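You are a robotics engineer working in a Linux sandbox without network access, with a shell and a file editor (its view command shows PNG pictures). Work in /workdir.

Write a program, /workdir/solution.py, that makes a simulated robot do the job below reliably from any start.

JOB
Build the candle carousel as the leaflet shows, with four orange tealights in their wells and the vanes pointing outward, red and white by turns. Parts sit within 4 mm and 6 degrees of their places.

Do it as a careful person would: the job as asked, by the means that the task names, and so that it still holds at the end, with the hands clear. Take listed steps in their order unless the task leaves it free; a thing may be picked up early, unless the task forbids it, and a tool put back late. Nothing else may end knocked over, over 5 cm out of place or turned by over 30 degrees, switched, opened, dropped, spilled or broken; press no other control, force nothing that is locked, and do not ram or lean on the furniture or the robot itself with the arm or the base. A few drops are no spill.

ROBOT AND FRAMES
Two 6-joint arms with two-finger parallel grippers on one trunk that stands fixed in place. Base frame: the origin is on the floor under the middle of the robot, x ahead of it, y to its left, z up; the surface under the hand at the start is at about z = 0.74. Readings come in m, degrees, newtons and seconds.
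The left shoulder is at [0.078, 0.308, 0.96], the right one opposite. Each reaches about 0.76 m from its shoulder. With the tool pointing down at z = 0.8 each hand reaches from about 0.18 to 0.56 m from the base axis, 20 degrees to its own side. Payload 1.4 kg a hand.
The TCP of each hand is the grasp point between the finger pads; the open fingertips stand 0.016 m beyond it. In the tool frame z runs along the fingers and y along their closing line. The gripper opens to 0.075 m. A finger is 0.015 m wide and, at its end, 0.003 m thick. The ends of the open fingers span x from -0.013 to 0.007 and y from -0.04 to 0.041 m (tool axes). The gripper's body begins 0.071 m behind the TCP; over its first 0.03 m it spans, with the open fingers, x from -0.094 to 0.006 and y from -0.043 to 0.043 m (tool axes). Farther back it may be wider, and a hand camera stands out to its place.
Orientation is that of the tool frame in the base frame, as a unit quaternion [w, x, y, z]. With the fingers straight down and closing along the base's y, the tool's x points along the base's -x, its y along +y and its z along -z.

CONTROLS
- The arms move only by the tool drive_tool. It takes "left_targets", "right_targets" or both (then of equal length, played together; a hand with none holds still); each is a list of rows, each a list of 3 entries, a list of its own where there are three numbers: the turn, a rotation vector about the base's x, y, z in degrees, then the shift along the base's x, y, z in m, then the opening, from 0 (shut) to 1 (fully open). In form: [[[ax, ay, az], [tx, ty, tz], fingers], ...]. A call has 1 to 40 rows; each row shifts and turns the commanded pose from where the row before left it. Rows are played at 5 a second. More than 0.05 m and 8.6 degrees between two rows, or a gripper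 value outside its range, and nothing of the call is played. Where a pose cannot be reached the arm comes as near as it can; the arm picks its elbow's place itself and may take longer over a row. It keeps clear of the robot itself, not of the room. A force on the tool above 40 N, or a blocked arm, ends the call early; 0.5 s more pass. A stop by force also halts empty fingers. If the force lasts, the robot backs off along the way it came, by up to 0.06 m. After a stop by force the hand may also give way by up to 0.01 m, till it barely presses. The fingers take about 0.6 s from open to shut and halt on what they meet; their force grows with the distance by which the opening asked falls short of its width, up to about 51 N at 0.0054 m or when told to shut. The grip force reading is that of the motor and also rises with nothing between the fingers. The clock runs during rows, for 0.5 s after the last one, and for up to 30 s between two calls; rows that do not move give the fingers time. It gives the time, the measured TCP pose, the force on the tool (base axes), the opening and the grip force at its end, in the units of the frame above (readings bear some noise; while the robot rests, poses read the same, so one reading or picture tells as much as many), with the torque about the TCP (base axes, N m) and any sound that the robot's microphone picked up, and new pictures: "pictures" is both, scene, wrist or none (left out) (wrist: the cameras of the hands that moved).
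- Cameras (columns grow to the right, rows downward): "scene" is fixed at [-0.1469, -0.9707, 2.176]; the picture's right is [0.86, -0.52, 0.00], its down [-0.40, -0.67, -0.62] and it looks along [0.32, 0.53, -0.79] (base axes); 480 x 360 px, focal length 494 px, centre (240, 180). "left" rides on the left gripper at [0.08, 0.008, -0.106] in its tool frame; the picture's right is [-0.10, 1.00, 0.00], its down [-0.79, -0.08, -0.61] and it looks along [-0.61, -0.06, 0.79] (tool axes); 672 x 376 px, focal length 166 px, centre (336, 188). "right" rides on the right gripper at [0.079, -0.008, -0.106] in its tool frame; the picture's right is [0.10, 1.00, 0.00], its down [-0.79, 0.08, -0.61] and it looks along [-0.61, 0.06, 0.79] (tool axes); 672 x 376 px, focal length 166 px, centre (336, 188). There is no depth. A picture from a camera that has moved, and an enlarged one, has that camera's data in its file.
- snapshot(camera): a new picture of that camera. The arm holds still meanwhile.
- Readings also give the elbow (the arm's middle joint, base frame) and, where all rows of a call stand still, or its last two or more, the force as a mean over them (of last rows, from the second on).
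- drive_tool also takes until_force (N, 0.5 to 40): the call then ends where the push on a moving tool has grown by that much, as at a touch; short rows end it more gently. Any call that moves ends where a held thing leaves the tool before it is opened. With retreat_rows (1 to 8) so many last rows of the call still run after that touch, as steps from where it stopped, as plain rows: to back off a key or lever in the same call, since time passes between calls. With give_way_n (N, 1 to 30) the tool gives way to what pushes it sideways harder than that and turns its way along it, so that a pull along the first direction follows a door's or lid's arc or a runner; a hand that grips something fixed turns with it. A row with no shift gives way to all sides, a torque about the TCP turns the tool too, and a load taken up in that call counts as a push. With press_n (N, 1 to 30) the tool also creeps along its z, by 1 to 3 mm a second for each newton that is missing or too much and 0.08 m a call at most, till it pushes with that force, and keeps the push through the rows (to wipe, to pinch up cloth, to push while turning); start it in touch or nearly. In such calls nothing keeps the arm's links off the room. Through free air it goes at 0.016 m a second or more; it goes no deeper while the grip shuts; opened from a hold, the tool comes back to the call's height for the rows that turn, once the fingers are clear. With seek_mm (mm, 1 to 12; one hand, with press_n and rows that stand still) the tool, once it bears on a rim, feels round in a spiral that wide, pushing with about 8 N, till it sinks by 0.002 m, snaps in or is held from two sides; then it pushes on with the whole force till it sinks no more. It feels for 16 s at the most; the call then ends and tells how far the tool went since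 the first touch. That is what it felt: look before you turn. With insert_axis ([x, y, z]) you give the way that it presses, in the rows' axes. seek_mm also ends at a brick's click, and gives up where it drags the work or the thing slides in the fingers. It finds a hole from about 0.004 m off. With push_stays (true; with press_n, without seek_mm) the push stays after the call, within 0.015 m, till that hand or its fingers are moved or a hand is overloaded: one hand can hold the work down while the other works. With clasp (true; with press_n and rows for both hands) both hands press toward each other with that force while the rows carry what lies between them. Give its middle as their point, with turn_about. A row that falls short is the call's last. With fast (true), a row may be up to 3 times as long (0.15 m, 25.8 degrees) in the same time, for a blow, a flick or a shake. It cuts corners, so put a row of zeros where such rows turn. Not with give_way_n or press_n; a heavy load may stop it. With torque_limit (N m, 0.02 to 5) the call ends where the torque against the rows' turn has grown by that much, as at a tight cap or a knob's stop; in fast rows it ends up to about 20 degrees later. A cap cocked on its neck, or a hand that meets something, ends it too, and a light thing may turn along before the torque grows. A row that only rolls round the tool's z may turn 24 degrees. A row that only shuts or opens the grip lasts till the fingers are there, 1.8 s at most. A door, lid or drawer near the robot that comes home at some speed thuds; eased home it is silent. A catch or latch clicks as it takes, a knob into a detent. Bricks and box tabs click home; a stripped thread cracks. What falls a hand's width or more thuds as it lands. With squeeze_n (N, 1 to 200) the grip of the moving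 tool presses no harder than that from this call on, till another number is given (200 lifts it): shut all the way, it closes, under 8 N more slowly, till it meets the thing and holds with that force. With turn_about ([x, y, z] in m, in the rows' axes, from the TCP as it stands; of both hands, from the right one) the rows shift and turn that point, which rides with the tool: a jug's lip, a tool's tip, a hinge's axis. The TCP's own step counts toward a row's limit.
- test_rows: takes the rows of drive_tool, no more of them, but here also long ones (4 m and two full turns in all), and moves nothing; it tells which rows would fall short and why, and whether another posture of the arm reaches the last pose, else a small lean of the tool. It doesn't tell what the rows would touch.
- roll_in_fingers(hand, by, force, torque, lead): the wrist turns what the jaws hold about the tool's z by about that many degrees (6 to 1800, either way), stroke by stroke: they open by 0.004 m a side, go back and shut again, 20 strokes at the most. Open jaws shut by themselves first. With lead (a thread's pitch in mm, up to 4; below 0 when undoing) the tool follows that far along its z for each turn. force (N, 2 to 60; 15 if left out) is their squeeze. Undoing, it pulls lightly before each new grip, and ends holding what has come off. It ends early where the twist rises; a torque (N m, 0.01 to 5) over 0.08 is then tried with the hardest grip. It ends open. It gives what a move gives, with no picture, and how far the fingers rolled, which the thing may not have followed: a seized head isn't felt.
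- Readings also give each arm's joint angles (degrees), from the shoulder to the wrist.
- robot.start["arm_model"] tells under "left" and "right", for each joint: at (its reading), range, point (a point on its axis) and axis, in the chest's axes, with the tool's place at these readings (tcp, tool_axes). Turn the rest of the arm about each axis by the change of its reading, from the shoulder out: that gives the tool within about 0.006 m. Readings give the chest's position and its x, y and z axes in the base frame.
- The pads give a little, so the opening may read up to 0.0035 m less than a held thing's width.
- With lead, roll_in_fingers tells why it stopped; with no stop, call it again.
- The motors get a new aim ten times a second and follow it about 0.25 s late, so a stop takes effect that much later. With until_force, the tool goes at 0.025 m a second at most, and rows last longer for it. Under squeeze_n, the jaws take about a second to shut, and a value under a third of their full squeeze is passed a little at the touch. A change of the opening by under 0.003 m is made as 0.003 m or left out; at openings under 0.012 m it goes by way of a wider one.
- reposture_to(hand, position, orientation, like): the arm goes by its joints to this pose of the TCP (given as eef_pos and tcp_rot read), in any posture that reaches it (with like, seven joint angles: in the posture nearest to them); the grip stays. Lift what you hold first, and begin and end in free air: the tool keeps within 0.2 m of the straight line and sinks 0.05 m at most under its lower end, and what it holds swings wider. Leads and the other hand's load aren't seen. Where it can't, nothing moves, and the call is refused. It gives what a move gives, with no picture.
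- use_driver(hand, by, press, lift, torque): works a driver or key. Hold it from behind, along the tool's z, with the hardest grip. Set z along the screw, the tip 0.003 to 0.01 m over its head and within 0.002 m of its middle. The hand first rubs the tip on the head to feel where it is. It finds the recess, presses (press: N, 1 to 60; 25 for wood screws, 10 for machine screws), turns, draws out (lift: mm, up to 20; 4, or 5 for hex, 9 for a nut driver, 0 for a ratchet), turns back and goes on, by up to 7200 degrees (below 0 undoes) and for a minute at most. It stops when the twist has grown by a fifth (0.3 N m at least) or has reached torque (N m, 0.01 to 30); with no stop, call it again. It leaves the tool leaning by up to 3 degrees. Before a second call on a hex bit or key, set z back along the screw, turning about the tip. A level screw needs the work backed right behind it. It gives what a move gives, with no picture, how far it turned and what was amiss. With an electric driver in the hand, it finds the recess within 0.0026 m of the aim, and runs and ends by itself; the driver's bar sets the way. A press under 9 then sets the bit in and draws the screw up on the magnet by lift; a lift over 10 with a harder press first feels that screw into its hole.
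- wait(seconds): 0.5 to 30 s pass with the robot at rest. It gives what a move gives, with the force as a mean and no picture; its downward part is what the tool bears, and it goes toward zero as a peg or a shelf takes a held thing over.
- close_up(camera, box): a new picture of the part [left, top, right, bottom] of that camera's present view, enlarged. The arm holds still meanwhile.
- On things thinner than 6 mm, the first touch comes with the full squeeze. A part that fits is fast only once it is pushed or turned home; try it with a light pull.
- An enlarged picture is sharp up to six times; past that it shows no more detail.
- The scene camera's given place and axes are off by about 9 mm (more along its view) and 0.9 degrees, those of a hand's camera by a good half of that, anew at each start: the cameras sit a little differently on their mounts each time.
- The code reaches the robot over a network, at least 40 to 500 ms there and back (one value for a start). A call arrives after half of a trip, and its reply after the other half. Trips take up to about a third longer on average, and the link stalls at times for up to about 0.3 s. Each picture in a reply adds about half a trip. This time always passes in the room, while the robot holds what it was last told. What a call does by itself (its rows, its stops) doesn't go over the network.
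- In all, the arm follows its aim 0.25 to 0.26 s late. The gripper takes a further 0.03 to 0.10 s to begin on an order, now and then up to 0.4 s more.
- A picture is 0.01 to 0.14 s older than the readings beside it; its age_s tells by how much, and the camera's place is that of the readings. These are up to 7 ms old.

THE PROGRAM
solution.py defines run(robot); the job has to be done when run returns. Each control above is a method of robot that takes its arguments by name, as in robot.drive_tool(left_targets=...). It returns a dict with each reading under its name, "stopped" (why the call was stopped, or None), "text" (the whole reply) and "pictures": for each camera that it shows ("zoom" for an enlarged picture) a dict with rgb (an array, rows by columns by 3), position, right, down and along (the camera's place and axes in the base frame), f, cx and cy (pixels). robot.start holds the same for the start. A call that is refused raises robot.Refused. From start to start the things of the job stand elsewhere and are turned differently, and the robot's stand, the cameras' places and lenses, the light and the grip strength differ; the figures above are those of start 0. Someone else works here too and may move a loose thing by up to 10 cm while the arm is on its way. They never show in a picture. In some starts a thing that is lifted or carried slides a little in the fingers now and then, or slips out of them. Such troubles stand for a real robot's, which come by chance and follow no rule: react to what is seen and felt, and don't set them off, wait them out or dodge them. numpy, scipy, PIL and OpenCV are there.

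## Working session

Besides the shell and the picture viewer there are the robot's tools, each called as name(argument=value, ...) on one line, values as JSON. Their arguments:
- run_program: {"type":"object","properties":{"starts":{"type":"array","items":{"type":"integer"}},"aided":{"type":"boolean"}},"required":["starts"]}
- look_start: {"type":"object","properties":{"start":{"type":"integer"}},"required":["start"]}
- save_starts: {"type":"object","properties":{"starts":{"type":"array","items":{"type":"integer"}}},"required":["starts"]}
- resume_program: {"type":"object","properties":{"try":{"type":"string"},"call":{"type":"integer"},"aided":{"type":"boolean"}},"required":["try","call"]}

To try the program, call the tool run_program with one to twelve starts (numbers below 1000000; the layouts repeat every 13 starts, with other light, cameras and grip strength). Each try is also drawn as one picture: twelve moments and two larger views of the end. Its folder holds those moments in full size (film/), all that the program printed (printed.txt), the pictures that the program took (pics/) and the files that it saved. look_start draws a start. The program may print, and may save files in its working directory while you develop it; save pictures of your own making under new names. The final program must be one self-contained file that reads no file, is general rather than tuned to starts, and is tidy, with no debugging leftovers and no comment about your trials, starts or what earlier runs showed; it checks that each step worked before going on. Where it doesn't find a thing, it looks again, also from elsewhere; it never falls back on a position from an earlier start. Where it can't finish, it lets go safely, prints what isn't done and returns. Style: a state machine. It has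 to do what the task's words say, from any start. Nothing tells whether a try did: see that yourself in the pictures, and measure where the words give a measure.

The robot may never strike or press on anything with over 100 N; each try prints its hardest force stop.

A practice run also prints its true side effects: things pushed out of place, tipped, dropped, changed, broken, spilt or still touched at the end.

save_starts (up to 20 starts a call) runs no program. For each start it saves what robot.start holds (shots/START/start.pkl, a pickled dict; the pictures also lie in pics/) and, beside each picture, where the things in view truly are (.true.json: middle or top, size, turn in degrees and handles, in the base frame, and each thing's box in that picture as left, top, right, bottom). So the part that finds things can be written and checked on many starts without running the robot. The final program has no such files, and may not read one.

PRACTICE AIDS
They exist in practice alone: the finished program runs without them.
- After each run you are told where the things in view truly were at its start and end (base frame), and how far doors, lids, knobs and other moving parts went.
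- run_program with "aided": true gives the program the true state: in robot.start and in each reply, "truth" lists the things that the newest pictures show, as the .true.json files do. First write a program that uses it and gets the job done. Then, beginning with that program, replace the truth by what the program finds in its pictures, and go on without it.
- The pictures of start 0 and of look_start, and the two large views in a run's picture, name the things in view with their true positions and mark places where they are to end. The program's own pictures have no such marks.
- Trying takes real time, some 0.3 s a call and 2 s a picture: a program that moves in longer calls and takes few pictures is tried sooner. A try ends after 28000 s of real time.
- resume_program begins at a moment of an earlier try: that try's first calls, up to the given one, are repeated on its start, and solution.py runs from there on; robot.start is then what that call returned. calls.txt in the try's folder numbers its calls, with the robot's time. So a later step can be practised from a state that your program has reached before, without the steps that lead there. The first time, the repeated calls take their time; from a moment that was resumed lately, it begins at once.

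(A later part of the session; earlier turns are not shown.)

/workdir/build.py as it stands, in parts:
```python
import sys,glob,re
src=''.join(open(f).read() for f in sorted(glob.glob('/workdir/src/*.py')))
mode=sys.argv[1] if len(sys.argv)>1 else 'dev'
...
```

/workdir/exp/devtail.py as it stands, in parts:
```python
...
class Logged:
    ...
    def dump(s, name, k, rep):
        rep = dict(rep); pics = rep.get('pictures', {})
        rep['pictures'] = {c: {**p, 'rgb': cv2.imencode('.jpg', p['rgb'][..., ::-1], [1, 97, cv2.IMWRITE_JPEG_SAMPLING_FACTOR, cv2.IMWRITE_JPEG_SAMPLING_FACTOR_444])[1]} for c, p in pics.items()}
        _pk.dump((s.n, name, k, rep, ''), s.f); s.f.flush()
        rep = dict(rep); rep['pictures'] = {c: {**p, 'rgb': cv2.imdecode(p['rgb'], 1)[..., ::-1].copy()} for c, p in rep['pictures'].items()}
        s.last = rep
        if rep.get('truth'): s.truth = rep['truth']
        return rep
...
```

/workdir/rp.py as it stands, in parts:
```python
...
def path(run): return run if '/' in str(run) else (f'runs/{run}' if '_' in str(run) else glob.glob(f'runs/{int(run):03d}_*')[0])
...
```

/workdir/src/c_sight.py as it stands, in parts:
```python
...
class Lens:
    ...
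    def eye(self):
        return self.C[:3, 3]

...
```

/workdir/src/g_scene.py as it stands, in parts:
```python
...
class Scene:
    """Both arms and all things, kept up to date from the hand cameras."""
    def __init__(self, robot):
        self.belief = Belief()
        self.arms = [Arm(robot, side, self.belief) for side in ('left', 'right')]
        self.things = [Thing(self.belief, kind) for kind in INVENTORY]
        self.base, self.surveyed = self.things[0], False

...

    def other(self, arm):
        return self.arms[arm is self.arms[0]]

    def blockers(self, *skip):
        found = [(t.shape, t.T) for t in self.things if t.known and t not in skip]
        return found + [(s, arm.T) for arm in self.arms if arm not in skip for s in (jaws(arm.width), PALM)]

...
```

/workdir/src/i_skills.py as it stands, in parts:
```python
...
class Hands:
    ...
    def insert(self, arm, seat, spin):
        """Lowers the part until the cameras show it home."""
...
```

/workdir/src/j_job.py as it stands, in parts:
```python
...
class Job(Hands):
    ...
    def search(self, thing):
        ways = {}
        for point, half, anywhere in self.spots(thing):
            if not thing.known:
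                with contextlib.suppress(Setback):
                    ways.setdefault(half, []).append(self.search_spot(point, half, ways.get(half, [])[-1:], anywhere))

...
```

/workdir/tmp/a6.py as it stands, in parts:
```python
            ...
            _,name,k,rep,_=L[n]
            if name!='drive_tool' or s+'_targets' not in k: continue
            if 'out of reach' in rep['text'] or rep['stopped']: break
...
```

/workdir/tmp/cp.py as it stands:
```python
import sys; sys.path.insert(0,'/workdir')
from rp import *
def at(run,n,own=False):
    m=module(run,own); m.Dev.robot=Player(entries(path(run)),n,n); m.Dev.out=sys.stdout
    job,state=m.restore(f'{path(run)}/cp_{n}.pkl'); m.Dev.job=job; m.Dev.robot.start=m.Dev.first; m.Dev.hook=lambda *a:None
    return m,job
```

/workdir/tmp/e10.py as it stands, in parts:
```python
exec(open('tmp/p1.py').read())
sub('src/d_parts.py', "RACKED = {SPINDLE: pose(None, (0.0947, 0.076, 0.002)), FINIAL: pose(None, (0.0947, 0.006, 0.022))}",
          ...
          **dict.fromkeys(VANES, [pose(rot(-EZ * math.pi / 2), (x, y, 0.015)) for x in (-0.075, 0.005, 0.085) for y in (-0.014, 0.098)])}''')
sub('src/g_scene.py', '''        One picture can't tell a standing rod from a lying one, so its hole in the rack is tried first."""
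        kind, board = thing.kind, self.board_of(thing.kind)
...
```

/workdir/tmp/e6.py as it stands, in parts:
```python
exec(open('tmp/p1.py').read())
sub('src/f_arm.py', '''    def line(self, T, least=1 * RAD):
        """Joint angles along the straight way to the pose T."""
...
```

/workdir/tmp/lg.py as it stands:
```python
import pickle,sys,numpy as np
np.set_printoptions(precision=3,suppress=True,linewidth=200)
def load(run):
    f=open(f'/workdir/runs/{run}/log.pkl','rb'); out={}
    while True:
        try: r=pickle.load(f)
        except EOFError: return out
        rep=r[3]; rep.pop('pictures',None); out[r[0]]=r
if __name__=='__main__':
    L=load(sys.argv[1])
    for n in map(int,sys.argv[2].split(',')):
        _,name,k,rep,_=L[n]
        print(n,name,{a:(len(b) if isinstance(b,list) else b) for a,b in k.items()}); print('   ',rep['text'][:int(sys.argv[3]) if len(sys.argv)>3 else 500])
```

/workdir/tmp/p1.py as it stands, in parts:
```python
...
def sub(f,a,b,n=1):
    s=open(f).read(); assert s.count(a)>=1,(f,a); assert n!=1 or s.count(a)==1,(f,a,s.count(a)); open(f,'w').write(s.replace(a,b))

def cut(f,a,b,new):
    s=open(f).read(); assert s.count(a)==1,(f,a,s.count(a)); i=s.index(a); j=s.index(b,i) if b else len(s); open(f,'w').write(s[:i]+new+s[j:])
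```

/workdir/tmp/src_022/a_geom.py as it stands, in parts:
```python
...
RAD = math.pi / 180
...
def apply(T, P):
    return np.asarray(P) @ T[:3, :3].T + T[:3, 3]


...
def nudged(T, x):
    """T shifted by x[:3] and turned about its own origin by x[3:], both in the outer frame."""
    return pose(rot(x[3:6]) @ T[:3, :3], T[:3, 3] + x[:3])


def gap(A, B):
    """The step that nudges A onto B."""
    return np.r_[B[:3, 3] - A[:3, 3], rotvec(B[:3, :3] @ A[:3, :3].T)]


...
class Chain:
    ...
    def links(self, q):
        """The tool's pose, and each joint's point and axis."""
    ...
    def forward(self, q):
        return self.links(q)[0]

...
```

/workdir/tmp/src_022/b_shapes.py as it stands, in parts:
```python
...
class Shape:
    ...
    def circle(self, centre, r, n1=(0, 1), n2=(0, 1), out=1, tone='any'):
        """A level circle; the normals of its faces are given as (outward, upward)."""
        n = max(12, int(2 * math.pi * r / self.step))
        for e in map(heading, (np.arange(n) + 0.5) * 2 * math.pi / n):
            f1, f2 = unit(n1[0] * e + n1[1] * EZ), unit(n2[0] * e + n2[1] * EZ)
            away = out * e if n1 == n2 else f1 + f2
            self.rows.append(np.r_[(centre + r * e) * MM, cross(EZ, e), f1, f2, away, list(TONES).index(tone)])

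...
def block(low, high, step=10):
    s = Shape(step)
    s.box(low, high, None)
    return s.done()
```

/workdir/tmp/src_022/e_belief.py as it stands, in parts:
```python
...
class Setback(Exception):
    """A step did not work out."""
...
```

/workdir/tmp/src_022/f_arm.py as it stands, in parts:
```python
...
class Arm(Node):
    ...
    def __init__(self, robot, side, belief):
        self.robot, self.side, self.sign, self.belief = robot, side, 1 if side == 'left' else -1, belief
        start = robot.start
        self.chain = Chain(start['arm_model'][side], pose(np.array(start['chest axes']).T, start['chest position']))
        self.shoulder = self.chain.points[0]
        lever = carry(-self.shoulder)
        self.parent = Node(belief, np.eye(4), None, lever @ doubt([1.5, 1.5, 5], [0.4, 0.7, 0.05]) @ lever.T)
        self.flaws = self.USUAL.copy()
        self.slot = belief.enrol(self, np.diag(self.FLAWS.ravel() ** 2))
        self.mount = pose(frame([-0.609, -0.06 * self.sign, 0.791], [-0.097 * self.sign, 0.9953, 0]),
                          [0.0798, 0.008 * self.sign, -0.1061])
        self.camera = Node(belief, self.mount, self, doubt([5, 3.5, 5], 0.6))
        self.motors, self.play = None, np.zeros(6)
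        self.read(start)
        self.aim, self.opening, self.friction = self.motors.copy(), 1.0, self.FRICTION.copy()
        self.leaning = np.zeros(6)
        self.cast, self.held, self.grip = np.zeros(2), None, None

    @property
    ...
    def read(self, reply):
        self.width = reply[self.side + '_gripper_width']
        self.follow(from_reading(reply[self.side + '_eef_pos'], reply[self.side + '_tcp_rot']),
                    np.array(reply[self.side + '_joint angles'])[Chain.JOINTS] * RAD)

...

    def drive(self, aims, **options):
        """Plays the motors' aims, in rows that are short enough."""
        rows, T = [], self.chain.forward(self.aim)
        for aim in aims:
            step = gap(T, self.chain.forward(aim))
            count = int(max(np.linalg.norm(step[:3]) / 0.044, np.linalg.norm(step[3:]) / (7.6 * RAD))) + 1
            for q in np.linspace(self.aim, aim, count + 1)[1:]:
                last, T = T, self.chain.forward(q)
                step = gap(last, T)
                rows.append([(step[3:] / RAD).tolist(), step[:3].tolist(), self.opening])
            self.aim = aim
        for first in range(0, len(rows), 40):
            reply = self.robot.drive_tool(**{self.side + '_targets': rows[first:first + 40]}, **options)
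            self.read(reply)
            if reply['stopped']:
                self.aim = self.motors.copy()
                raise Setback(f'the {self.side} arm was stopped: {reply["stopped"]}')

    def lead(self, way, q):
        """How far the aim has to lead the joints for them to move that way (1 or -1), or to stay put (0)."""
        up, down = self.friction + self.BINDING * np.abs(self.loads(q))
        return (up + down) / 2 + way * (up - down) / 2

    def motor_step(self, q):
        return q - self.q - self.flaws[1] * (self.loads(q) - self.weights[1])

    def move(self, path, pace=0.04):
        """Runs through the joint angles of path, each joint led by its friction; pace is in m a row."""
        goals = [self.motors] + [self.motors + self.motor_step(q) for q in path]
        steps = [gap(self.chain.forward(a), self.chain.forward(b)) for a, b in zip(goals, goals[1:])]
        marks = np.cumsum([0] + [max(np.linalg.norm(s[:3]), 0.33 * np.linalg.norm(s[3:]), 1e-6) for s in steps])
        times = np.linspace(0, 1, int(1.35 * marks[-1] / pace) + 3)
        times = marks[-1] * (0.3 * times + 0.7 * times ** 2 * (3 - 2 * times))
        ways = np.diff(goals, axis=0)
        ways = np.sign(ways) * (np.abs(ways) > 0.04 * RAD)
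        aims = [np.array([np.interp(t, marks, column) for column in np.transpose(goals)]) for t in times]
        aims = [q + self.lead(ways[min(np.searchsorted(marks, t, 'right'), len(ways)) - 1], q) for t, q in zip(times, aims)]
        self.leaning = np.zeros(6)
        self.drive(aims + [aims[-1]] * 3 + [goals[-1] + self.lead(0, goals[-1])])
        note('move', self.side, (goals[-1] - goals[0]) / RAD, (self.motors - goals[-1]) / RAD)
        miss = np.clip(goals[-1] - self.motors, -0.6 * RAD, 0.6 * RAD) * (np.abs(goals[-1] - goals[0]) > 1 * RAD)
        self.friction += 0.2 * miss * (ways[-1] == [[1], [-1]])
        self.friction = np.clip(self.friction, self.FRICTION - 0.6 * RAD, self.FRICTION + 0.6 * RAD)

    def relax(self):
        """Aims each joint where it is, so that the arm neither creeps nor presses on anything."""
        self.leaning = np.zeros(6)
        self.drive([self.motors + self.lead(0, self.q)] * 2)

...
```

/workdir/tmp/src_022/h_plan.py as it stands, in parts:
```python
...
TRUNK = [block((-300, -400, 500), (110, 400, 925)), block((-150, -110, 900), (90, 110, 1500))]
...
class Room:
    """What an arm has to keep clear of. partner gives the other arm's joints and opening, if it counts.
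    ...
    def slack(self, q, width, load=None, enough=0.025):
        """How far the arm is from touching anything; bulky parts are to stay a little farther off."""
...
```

View /workdir/tmp/m.png

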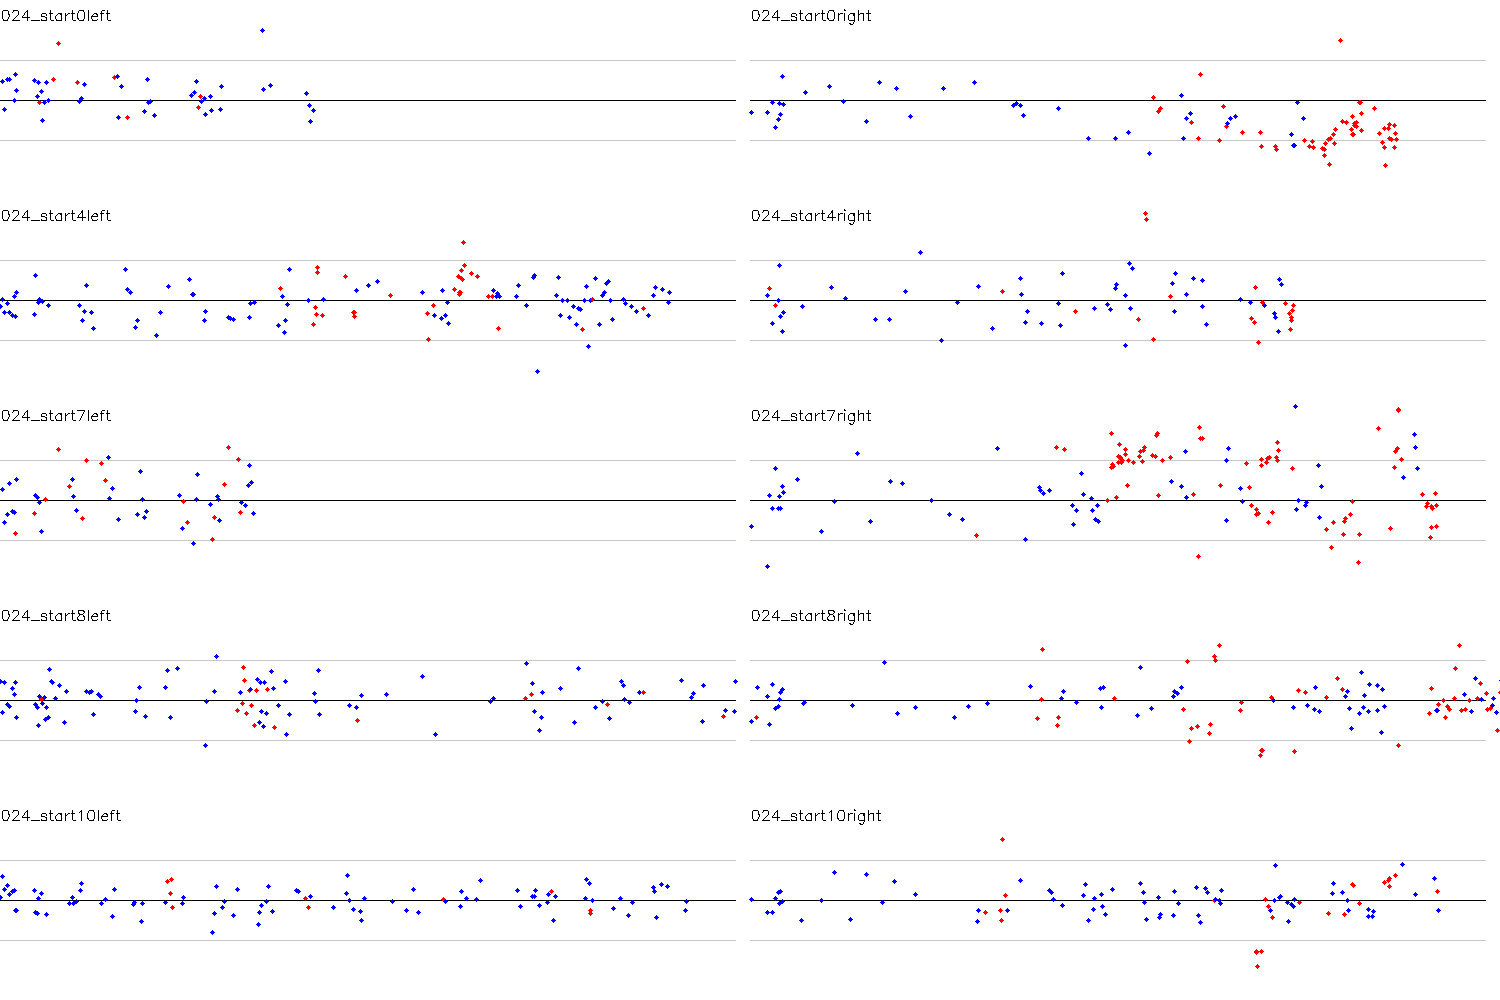

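```bash
cd /workdir && cat > tmp/a8.py <<'E'
import sys; sys.path.insert(0,'/workdir/tmp')
from lg import load
for run in ['024_start0','024_start7','024_start8']:
    L=load(run)
    for n,e in L.items():
        if e[3].get('stopped'): print(run,n,list(e[2]),e[3]['stopped'][:330])
E
./py tmp/a8.py
sed -e "s/if name!='drive_tool' or s+'_targets' not in k: continue/if name=='drive_tool' and rep['stopped'] and s+'_targets' not in k: T=m.from_reading(rep[s+'_eef_pos'],rep[s+'_tcp_rot'])\n            if name!='drive_tool' or s+'_targets' not in k: continue/" tmp/a6.py > tmp/a9.py; A=4 B=2 ./py tmp/a9.py 024_start0 024_start7
```

```text
024_start0 459 ['left_targets'] stopped in row 9 (left hand): the held thing left the tool; the commanded pose is now the measured one
024_start0 956 ['right_targets'] stopped in row 6 (right hand): the force on the tool passed its limit at 41 N (the readings are from after the stop); the commanded pose is now the measured one
024_start7 371 ['left_targets'] stopped in row 5 (left hand): the held thing left the tool; the commanded pose is now the measured one
024_start0 left 51 mean 0.32 sd 0.86 auto [0.16, 0.02, -0.06, -0.23, -0.05, -0.18]
024_start0 right 97 mean -0.51 sd 0.94 auto [0.26, 0.28, 0.28, -0.03, 0.03, -0.12]
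024_start7 left 55 mean 0.08 sd 1.12 auto [0.26, -0.13, -0.04, 0.07, -0.2, -0.36]
024_start7 right 143 mean 0.23 sd 1.42 auto [0.19, 0.12, 0.06, 0.22, -0.11, 0.02]
```

```bash
cd /workdir && cp -r src tmp/src_024 && cat build.py && cat > tmp/e1.py <<'E'
exec(open('tmp/p1.py').read())
cut('src/f_arm.py','    def drive(self, aims','    def lead(self','''    def drive(self, aims, **options):
        """Plays the motors' aims, in rows that are short enough. The robot adds up the rows as it rounds them."""
        rows = []
        for aim in np.clip(aims, self.chain.low + 0.3 * RAD, self.chain.high - 0.3 * RAD):
            step = gap(self.command, self.chain.forward(aim))
            count = int(max(np.linalg.norm(step[:3]) / 0.044, np.linalg.norm(step[3:]) / (7.6 * RAD))) + 1
            for q in np.linspace(self.aim, aim, count + 1)[1:]:
                step = gap(self.command, self.chain.forward(q))
                shift, turn = np.round(step[:3], 4), np.round(step[3:] / RAD, 2)
                rows.append([turn.tolist(), shift.tolist(), self.opening])
                self.command = nudged(self.command, np.r_[shift, turn * RAD])
            self.aim = aim
        for first in range(0, len(rows), 40):
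            reply = self.robot.drive_tool(**{self.side + '_targets': rows[first:first + 40]}, **options)
            self.read(reply)
            if reply['stopped']:
                for arm in (self, self.partner):
                    arm.aims_at(arm.motors, 4)
                raise Setback(f'the {self.side} arm was stopped: {reply["stopped"]}')
            if 'out of reach' in reply['text']:
                self.aims_at(self.motors + self.lead(0, self.q), 6)
                raise Setback(f'the {self.side} arm fell short')

    def aims_at(self, aim, astray):
        """Takes note of where the robot aims the motors; the next astray moves are to show that more exactly."""
        self.aim, self.command, self.astray, self.leaning = aim.copy(), self.chain.forward(aim), astray, np.zeros(6)

''')
sub('src/f_arm.py','''        self.aim, self.opening, self.friction = self.motors.copy(), 1.0, self.FRICTION.copy()
        self.leaning = np.zeros(6)
        self.cast, self.held, self.grip = np.zeros(2), None, None
''','''        self.aims_at(self.motors, 0)
        self.opening, self.friction, self.cast = 1.0, self.FRICTION.copy(), np.zeros(2)
        self.partner = self.held = self.grip = None
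''')
cut('src/f_arm.py','        miss = np.clip(goals[-1] - self.motors','    def relax','''        miss = (goals[-1] - self.motors) * (np.abs(goals[-1] - goals[0]) > 1 * RAD)
        if self.astray:
            self.aims_at(self.aim - self.astray / 10 * miss, self.astray - 1)
        else:
            self.friction += 0.2 * np.clip(miss, -0.6 * RAD, 0.6 * RAD) * (ways[-1] == [[1], [-1]])
            self.friction = np.clip(self.friction, self.FRICTION - 0.6 * RAD, self.FRICTION + 0.6 * RAD)

''')
sub('src/g_scene.py','''        self.things = [Thing''','''        self.arms[1].partner, self.arms[0].partner = self.arms
        self.things = [Thing''')
cut('src/g_scene.py','    def other(self, arm):','    def blockers','')
import re,glob
for f in glob.glob('src/*.py'):
    s=open(f).read(); t=re.sub(r'(self\.)?scene\.other\(([a-z_.]+)\)',r'\2.partner',s)
    if t!=s: open(f,'w').write(t)
E
./py tmp/e1.py; grep -n "other(" src/*.py; cat >> exp/devtail.py <<'E'
_restore2 = restore
def restore(path):
    job, state = _restore2(path)
    a, b = job.scene.arms
    if not hasattr(a, 'partner'):
        a.partner, b.partner = b, a
        for arm in (a, b): arm.aims_at(arm.aim, 6)
    return job, state
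E
cat > exp/x_body.py <<'E'


def run(robot):
    import pickle, re
    sc = Scene(robot); arm = sc.arms[1]; rng = np.random.default_rng(1); out = []
    print(np.round(arm.chain.low / RAD), np.round(arm.chain.high / RAD))
    q0 = arm.motors.copy()
    while len(out) < 450:
        q = rng.uniform([-75, -45, 105, -85, 25, -115], [85, 55, 165, 88, 155, 115]) * RAD
        T = arm.chain.forward(q)
        if T[2, 3] < 0.75 or T[0, 3] < 0.15 or T[2, 2] > 0.3: continue
        Q = np.linspace(q0, q, 25); Ts = [arm.chain.forward(x) for x in Q]
        rows = [[(s[3:] / RAD).tolist(), s[:3].tolist(), 1.0] for s in map(gap, Ts, Ts[1:])]
        rep = robot.test_rows(right_targets=rows)
        out.append((Q, rep['text']))
    pickle.dump(out, open('body.pkl', 'wb'))
    for Q, t in out[:6]: print(t[:300])
E
./py build.py dev exp/x_body.py
```

```text
import sys,glob,re
src=''.join(open(f).read() for f in sorted(glob.glob('/workdir/src/*.py')))
mode=sys.argv[1] if len(sys.argv)>1 else 'dev'
if mode=='final':
    src=''.join(l for l in src.splitlines(True) if not l.lstrip().startswith('note('))
else:
    src+=open('/workdir/exp/devtail.py').read()
    if mode=='resume': src+=f'RESUME=({sys.argv[2]!r},{int(sys.argv[3])},{(sys.argv[4] if len(sys.argv)>4 and sys.argv[4]!="-" else None)!r})\n'
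    for extra in sys.argv[2:]:
        if extra.endswith('.py'): src+=open(extra).read()
compile(src,'solution.py','exec'); open('/workdir/solution.py','w').write(src); print(mode,len(src.splitlines()),'lines')
dev 2552 lines
```

run_program(starts=[0])

```text
start 0: the program ran to its end; ended at 124 s after 450 calls; force stops 0; side effects: none; picture: runs/025_start0/film.png
truly, at the start (base frame, m): carousel base middle [0.471, -0.081, 0.753], turned -163.0 degrees; spindle middle [0.581, 0.295, 0.826], turned -88.0 degrees; wooden tree middle [0.393, 0.147, 0.787], turned 177.0 degrees; vane hub middle [0.504, 0.146, 0.764], turned 6.0 degrees; finial middle [0.583, 0.225, 0.786], turned -88.0 degrees; orange tealight middle [0.347, 0.252, 0.753], turned 85.0 degrees; orange tealight middle [0.413, 0.207, 0.756], turned 8.0 degrees; orange tealight middle [0.472, 0.322, 0.756], turned -46.0 degrees; orange tealight middle [0.535, 0.232, 0.756], turned -134.0 degrees; red vane middle [0.364, -0.262, 0.756], turned 18.0 degrees; white vane middle [0.467, -0.268, 0.765], turned -92.0 degrees; red vane middle [0.464, -0.38, 0.765], turned -92.0 degrees; white vane middle [0.309, -0.376, 0.751], turned 139.0 degrees; red vane middle [0.556, -0.3, 0.752], turned 175.0 degrees; white vane middle [0.544, -0.383, 0.765], turned -92.0 degrees; vane board middle [0.461, -0.326, 0.752], turned -92.0 degrees
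truly, at the end (base frame, m): carousel base middle [0.471, -0.081, 0.753], turned -163.0 degrees; spindle middle [0.581, 0.295, 0.826], turned -88.0 degrees; wooden tree middle [0.393, 0.147, 0.787], turned 177.0 degrees; vane hub middle [0.504, 0.146, 0.764], turned 6.0 degrees; finial middle [0.583, 0.225, 0.786], turned -88.0 degrees; orange tealight middle [0.347, 0.252, 0.753], turned 85.0 degrees; orange tealight middle [0.413, 0.207, 0.756], turned 8.0 degrees; orange tealight middle [0.472, 0.322, 0.756], turned -46.0 degrees; orange tealight middle [0.535, 0.232, 0.756], turned -134.0 degrees; red vane middle [0.364, -0.262, 0.756], turned 18.0 degrees; white vane middle [0.467, -0.268, 0.765], turned -92.0 degrees; red vane middle [0.464, -0.38, 0.765], turned -92.0 degrees; white vane middle [0.309, -0.376, 0.751], turned 139.0 degrees; red vane middle [0.556, -0.3, 0.752], turned 175.0 degrees; white vane middle [0.544, -0.383, 0.765], turned -92.0 degrees; vane board middle [0.461, -0.326, 0.752], turned -92.0 degrees
[-148.  -88.    2.  -88.    2. -118.] [173. 118. 175.  88. 178. 118.]
right hand would fall short: row 24 (row 24: the arm would meet the robot's body; short by 0.008 m and 3.0 degrees; no clear posture reaches the last pose from here)
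every row is in reach
every row is in reach
every row is in reach
every row is in reach
right hand would fall short: row 19, 20, 21, 22, 23, 24 (row 19: the arm would meet the robot's body; short by 0.006 m and 6.0 degrees; no clear posture reaches the last pose from here; it does with the tool turned by [-20.0, 12.0, 19.0] degrees about the base axes)
```

```bash
cd /workdir && ./py build.py dev && cat > tmp/b1.py <<'E'
import sys,re,pickle; sys.path.insert(0,'/workdir/tmp')
from cp import *
from collections import Counter
np.set_printoptions(precision=0,suppress=True,linewidth=200)
m,job=at('024_start0',0); arm=job.scene.arms[1]; RAD=m.RAD
out=pickle.load(open('runs/025_start0/body.pkl','rb'))
good=[];bad=[]; why=Counter()
for Q,t in out:
    g=re.search(r'\(row (\d+): ([^;]*);',t)
    if not g: good+=list(Q[8:]); continue
    k=int(g[1]); why[g[2]]+=1; good+=list(Q[8:k])
    if 'body' in g[2]: bad.append(Q[k])
print(why,len(good),len(bad))
good,bad=np.array(good),np.array(bad)
pickle.dump((good,bad),open('tmp/body.pkl','wb'))
print(np.percentile(bad/RAD,[0,10,50,90,100],axis=0))
def pts(q):
    T,P,A=arm.chain.links(q); return T,P
import cv2
img=np.full((500,1500,3),255,np.uint8)
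for X,col in ((good[::3],(200,200,200)),(bad,(0,0,255))):
    for q in X:
        T,P=pts(q); cam=m.apply(T,(0.075,0,-0.106))
        for c,p in enumerate((P[3],P[5],cam)):
            d=p-arm.shoulder
            cv2.circle(img,(int(c*500+50+np.hypot(*d[:2])*1000),int(300-d[2]*1000)),2,col,-1)
cv2.imwrite('tmp/m.png',img); print(arm.chain.points[0]*1e3,arm.chain.points[1]*1e3)
E
./py tmp/b1.py
```

```text
dev 2535 lines
Counter({"the arm would meet the robot's body": 53}) 7428 53
[[ -68.26  -39.24  113.65  -83.73   38.64 -108.18]
 [ -38.    -16.7   122.72  -16.53   47.87  -76.61]
 [  20.09   14.61  140.37   51.96   78.38   10.58]
 [  68.29   38.04  149.33   75.39  134.8    78.82]
 [  77.38   52.72  163.27   85.66  151.53  110.57]]
[  60. -300.  919.] [  79.96 -299.96  959.9 ]
```

View /workdir/tmp/m.png

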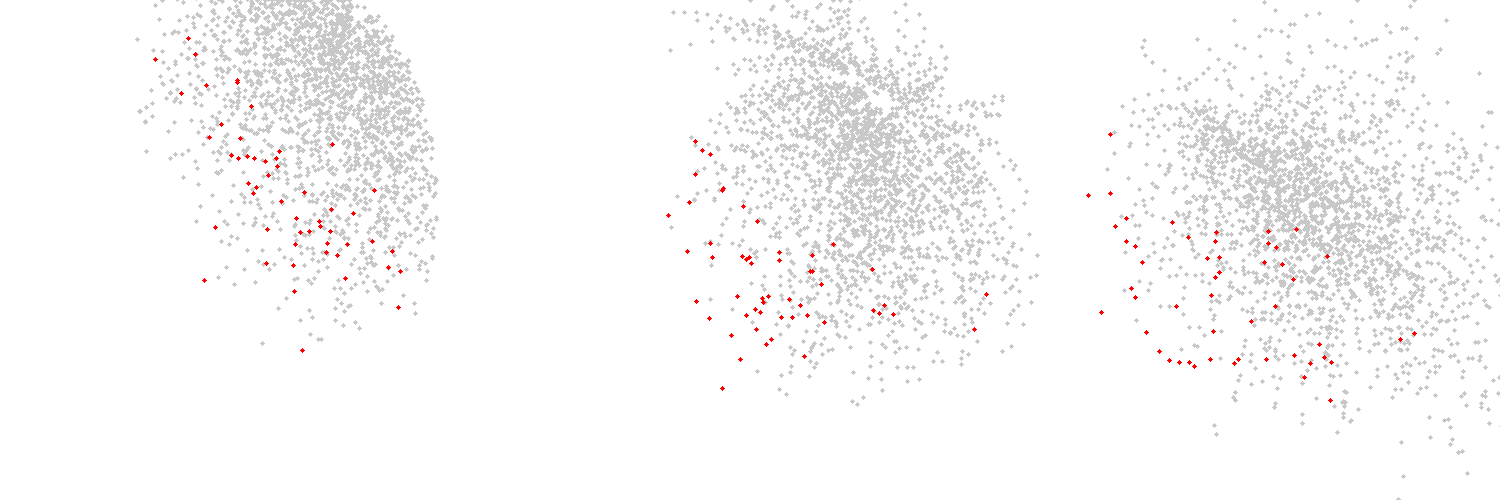

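```bash
cd /workdir && cat > tmp/b2.py <<'E'
import sys,re,pickle; sys.path.insert(0,'/workdir/tmp')
from cp import *
np.set_printoptions(precision=0,suppress=True,linewidth=200)
m,job=at('024_start0',0); sc=job.scene; arm=sc.arms[1]; RAD=m.RAD; sc.surveyed=True
arm.parent.local=np.eye(4)
good,bad=pickle.load(open('tmp/body.pkl','rb'))
bad=np.vstack([bad,np.array([[-38.4,15.3,147.7,-2.8,55.6,6.6],[-38.79,21.01,146.01,-6.1,65.41,8.84]])*RAD])
room=m.Room(sc,arm)
for q in bad:
    s=room.slack(q,0.075,None,0.1)
    if s>0:
        T,P,A=arm.chain.links(q)
        print(round(s*1e3),q/RAD,'cam',m.apply(T,(0.08,0,-0.106))*1e3,'rail',m.apply(T,(-0.09,0,-0.085))*1e3,'tcp',T[:3,3]*1e3,'wrist',P[5]*1e3)
print(np.mean([room.slack(q,0.075,None,0.1)<0 for q in good[::10]]))
E
./py tmp/b2.py
```

```text
20 [  6.89  50.05 113.65  79.12  65.54 -17.63] cam [ 226.14 -289.26  950.23] rail [ 294.89 -224.96  807.11] tcp [ 176.45 -228.83  842.92] wrist [ 310.68 -255.01  862.54]
18 [-38.37  30.65 134.27  57.84  58.28  57.24] cam [ 275.18 -316.83  959.82] rail [ 209.97 -406.23  829.07] tcp [ 232.34 -284.82  838.26] wrist [ 232.68 -413.1   889.58]
3 [ 59.36  17.25 148.29 -16.78  95.21 -63.16] cam [ 278.77 -157.7   854.71] rail [193.07  -9.73 864.84] tcp [271.25 -49.82 777.62] wrist [202.5  -65.76 896.4 ]
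1 [ 63.75  28.82 133.72  65.77 135.18 -84.74] cam [ 286.52 -134.17  964.77] rail [ 152.89 -169.01  863.42] tcp [ 262.4  -226.1   872.02] wrist [ 172.78 -127.92  909.69]
16 [ 32.51  34.35 121.86  79.06 125.55  97.81] cam [ 170.58 -152.52  853.17] rail [ 295.72 -249.72  918.23] tcp [ 205.32 -279.94  839.24] wrist [ 272.   -189.22  919.32]
10 [-29.51  38.95 116.44  84.37  68.53 -43.47] cam [ 169.07 -427.67  963.93] rail [ 298.02 -366.77  869.05] tcp [ 179.82 -330.33  874.23] wrist [ 284.08 -412.03  913.56]
13 [ 20.09  38.31 129.22  62.57 123.18 -18.62] cam [ 215.08 -313.69  965.04] rail [ 266.4  -258.8   811.11] tcp [ 199.33 -358.47  841.01] wrist [ 269.26 -244.06  874.35]
14 [ -3.19  26.73 149.14  20.32  46.21  47.26] cam [ 185.98 -199.4   926.71] rail [ 264.11 -279.48  797.  ] tcp [ 207.12 -169.61  799.03] wrist [ 249.52 -286.12  859.99]
25 [ 47.03  22.96 135.23 -15.51  63.46  18.62] cam [180.09 -79.63 838.86] rail [313.85   6.52 902.31] tcp [247.14  28.33 800.33] wrist [275.98 -45.04 913.8 ]
9 [ -68.26    1.23  143.66   46.74   47.56 -108.18] cam [  96.1  -515.57  856.08] rail [ 207.72 -435.43  958.35] tcp [ 203.57 -440.54  834.73] wrist [ 154.53 -472.75  959.82]
3 [-36.48  24.18 135.21  55.68  61.29 -76.52] cam [ 127.37 -445.42  857.84] rail [ 273.84 -360.85  884.98] tcp [ 184.79 -339.69  801.63] wrist [ 239.07 -411.35  906.54]
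2 [ 34.71 -39.24 144.06  48.59 126.48  30.74] cam [ 118.4  -241.11  968.8 ] rail [ 259.93 -243.26 1065.26] tcp [ 245.96 -269.42  945.07] wrist [ 196.12 -231.25 1068.15]
31 [ 41.55  22.48 131.61  62.33 107.36 -37.28] cam [ 222.63 -275.72  980.46] rail [ 220.48 -154.67  859.28] tcp [ 199.88 -276.36  849.62] wrist [ 230.19 -163.27  922.97]
3 [ 15.21 -30.08 148.31  58.08  93.78  65.55] cam [ 118.19 -171.56  980.73] rail [ 227.5  -303.29  974.53] tcp [ 177.23 -238.06  882.1 ] wrist [ 194.75 -265.8  1016.31]
8 [  4.78  -3.53 146.95  56.    70.01  98.53] cam [ 233.85 -149.15  972.53] rail [ 197.12 -303.57  908.13] tcp [ 183.88 -191.59  857.04] wrist [ 220.74 -274.49  961.25]
8 [-26.5   26.62 132.69  50.83  47.93 -59.4 ] cam [ 159.69 -393.17  854.99] rail [ 318.47 -335.25  882.82] tcp [ 231.07 -292.28  806.39] wrist [ 276.94 -381.77  901.14]
19 [ 51.49  -7.6  150.11  11.66  76.84 -33.01] cam [ 195.85 -212.93  885.1 ] rail [201.27 -53.6  947.77] tcp [206.67 -92.42 830.34] wrist [ 196.35 -115.76  966.13]
36 [ -8.58  32.58 131.4   54.46  69.21  33.78] cam [ 212.11 -236.14  944.55] rail [ 276.78 -327.72  815.04] tcp [ 192.38 -237.17  813.22] wrist [ 280.3  -320.6   879.55]
11 [-28.06  18.97 140.85  23.33 135.02  23.48] cam [ 166.46 -365.45  855.25] rail [ 275.95 -494.9   879.68] tcp [ 182.69 -484.61  798.92] wrist [ 261.12 -435.5   901.51]
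17 [ 46.94   4.65 144.63   5.92 117.68  28.37] cam [ 167.95 -149.04  856.83] rail [ 314.64 -111.15  936.75] tcp [ 293.98 -135.62  817.17] wrist [ 251.1  -119.56  947.53]
32 [-13.41  23.7  138.11  55.43  62.13  82.89] cam [ 291.33 -214.36  941.27] rail [ 217.93 -340.07  850.98] tcp [ 217.17 -217.88  831.16] wrist [ 254.37 -329.39  903.74]
7 [-16.9    5.81 149.37  34.16  58.75 -67.63] cam [ 162.43 -400.97  850.38] rail [ 275.65 -283.52  902.61] tcp [ 217.43 -294.11  793.88] wrist [ 244.33 -336.91  922.46]
35 [ 29.7   26.19 119.33  63.96  74.51  44.31] cam [ 179.   -117.49  977.6 ] rail [ 302.68 -172.21  872.49] tcp [ 184.87 -143.55  847.51] wrist [ 291.17 -157.31  934.7 ]
10 [-38.4  15.3 147.7  -2.8  55.6   6.6] cam [ 199.67 -352.27  847.16] rail [ 329.09 -460.27  877.65] tcp [ 315.34 -377.22  786.88] wrist [ 271.14 -441.93  900.67]
0.03633916554508748
```

```bash
cd /workdir && cat > tmp/b3.py <<'E'
import sys,re,pickle; sys.path.insert(0,'/workdir/tmp')
from cp import *
np.set_printoptions(precision=0,suppress=True,linewidth=200)
m,job=at('024_start0',0); sc=job.scene; arm=sc.arms[1]; RAD=m.RAD; sc.surveyed=True
arm.parent.local=np.eye(4)
good,bad=pickle.load(open('tmp/body.pkl','rb'))
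bad=np.vstack([bad,np.array([[-38.4,15.3,147.7,-2.8,55.6,6.6],[-38.79,21.01,146.01,-6.1,65.41,8.84]])*RAD])
T0=list(m.TRUNK)
for x,z in ((170,830),(180,830),(180,840),(190,830),(190,840),(200,840)):
    m.TRUNK[:]=T0+[m.block((-100,-560,700),(x,560,z),20)]
    room=m.Room(sc,arm)
    s=np.array([room.slack(q,0.075,None,0.1) for q in bad])*1e3
    print(x,z,np.sort(s)[-9:],np.mean([room.slack(q,0.075,None,0.01)<0 for q in good[::10]]).round(3))
m.TRUNK[:]=T0+[m.block((-100,-560,700),(180,560,835),20)]; room=m.Room(sc,arm)
for q in bad:
    s=room.slack(q,0.075,None,0.1)
    if s>0:
        T,P,A=arm.chain.links(q)
        print(round(s*1e3),q/RAD,'cam',m.apply(T,(0.08,0,-0.106))*1e3,'rail',m.apply(T,(-0.09,0,-0.085))*1e3,'tcp',T[:3,3]*1e3,'wrist',P[5]*1e3)
E
./py tmp/b3.py; grep -n "def block" -A8 src/b_shapes.py; grep -n "def clearance" -A14 src/b_shapes.py
```

```text
170 830 [-5.97 -5.66 -1.58  0.26  1.85  2.17  2.48  2.73  7.99] 0.04
180 830 [-6.56 -6.48 -4.55 -2.44  0.26  0.82  1.85  2.73  7.99] 0.04
180 840 [-11.58  -9.74  -7.83  -7.52  -6.56  -6.48   1.85   2.73   7.99] 0.044
190 830 [-8.73 -6.56 -6.48 -3.18  0.26  1.65  1.85  2.73  7.99] 0.044
190 840 [-13.05 -12.44  -9.74  -7.52  -6.56  -6.48   1.85   2.73   7.99] 0.048
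200 840 [-13.16 -13.05  -9.74  -8.35  -6.56  -6.48   1.85   2.73   6.22] 0.059
2 [ 34.71 -39.24 144.06  48.59 126.48  30.74] cam [ 118.4  -241.11  968.8 ] rail [ 259.93 -243.26 1065.26] tcp [ 245.96 -269.42  945.07] wrist [ 196.12 -231.25 1068.15]
3 [ 15.21 -30.08 148.31  58.08  93.78  65.55] cam [ 118.19 -171.56  980.73] rail [ 227.5  -303.29  974.53] tcp [ 177.23 -238.06  882.1 ] wrist [ 194.75 -265.8  1016.31]
8 [  4.78  -3.53 146.95  56.    70.01  98.53] cam [ 233.85 -149.15  972.53] rail [ 197.12 -303.57  908.13] tcp [ 183.88 -191.59  857.04] wrist [ 220.74 -274.49  961.25]
153:def block(low, high, step=10):
154-    s = Shape(step)
155-    s.box(low, high, None)
156-    return s.done()
145:def clearance(a, A, b, B, enough):
146-    """About how far the shapes a at A and b at B are apart, if less than enough."""
147-    if np.linalg.norm(apply(A, a.middle) - apply(B, b.middle)) > a.radius + b.radius + enough:
148-        return enough
149-    M = inv(B) @ A
150-    return a.distance(apply(inv(M), b.skin), b.distance(apply(M, a.skin), enough))
151-
152-
153-def block(low, high, step=10):
154-    s = Shape(step)
155-    s.box(low, high, None)
156-    return s.done()
```

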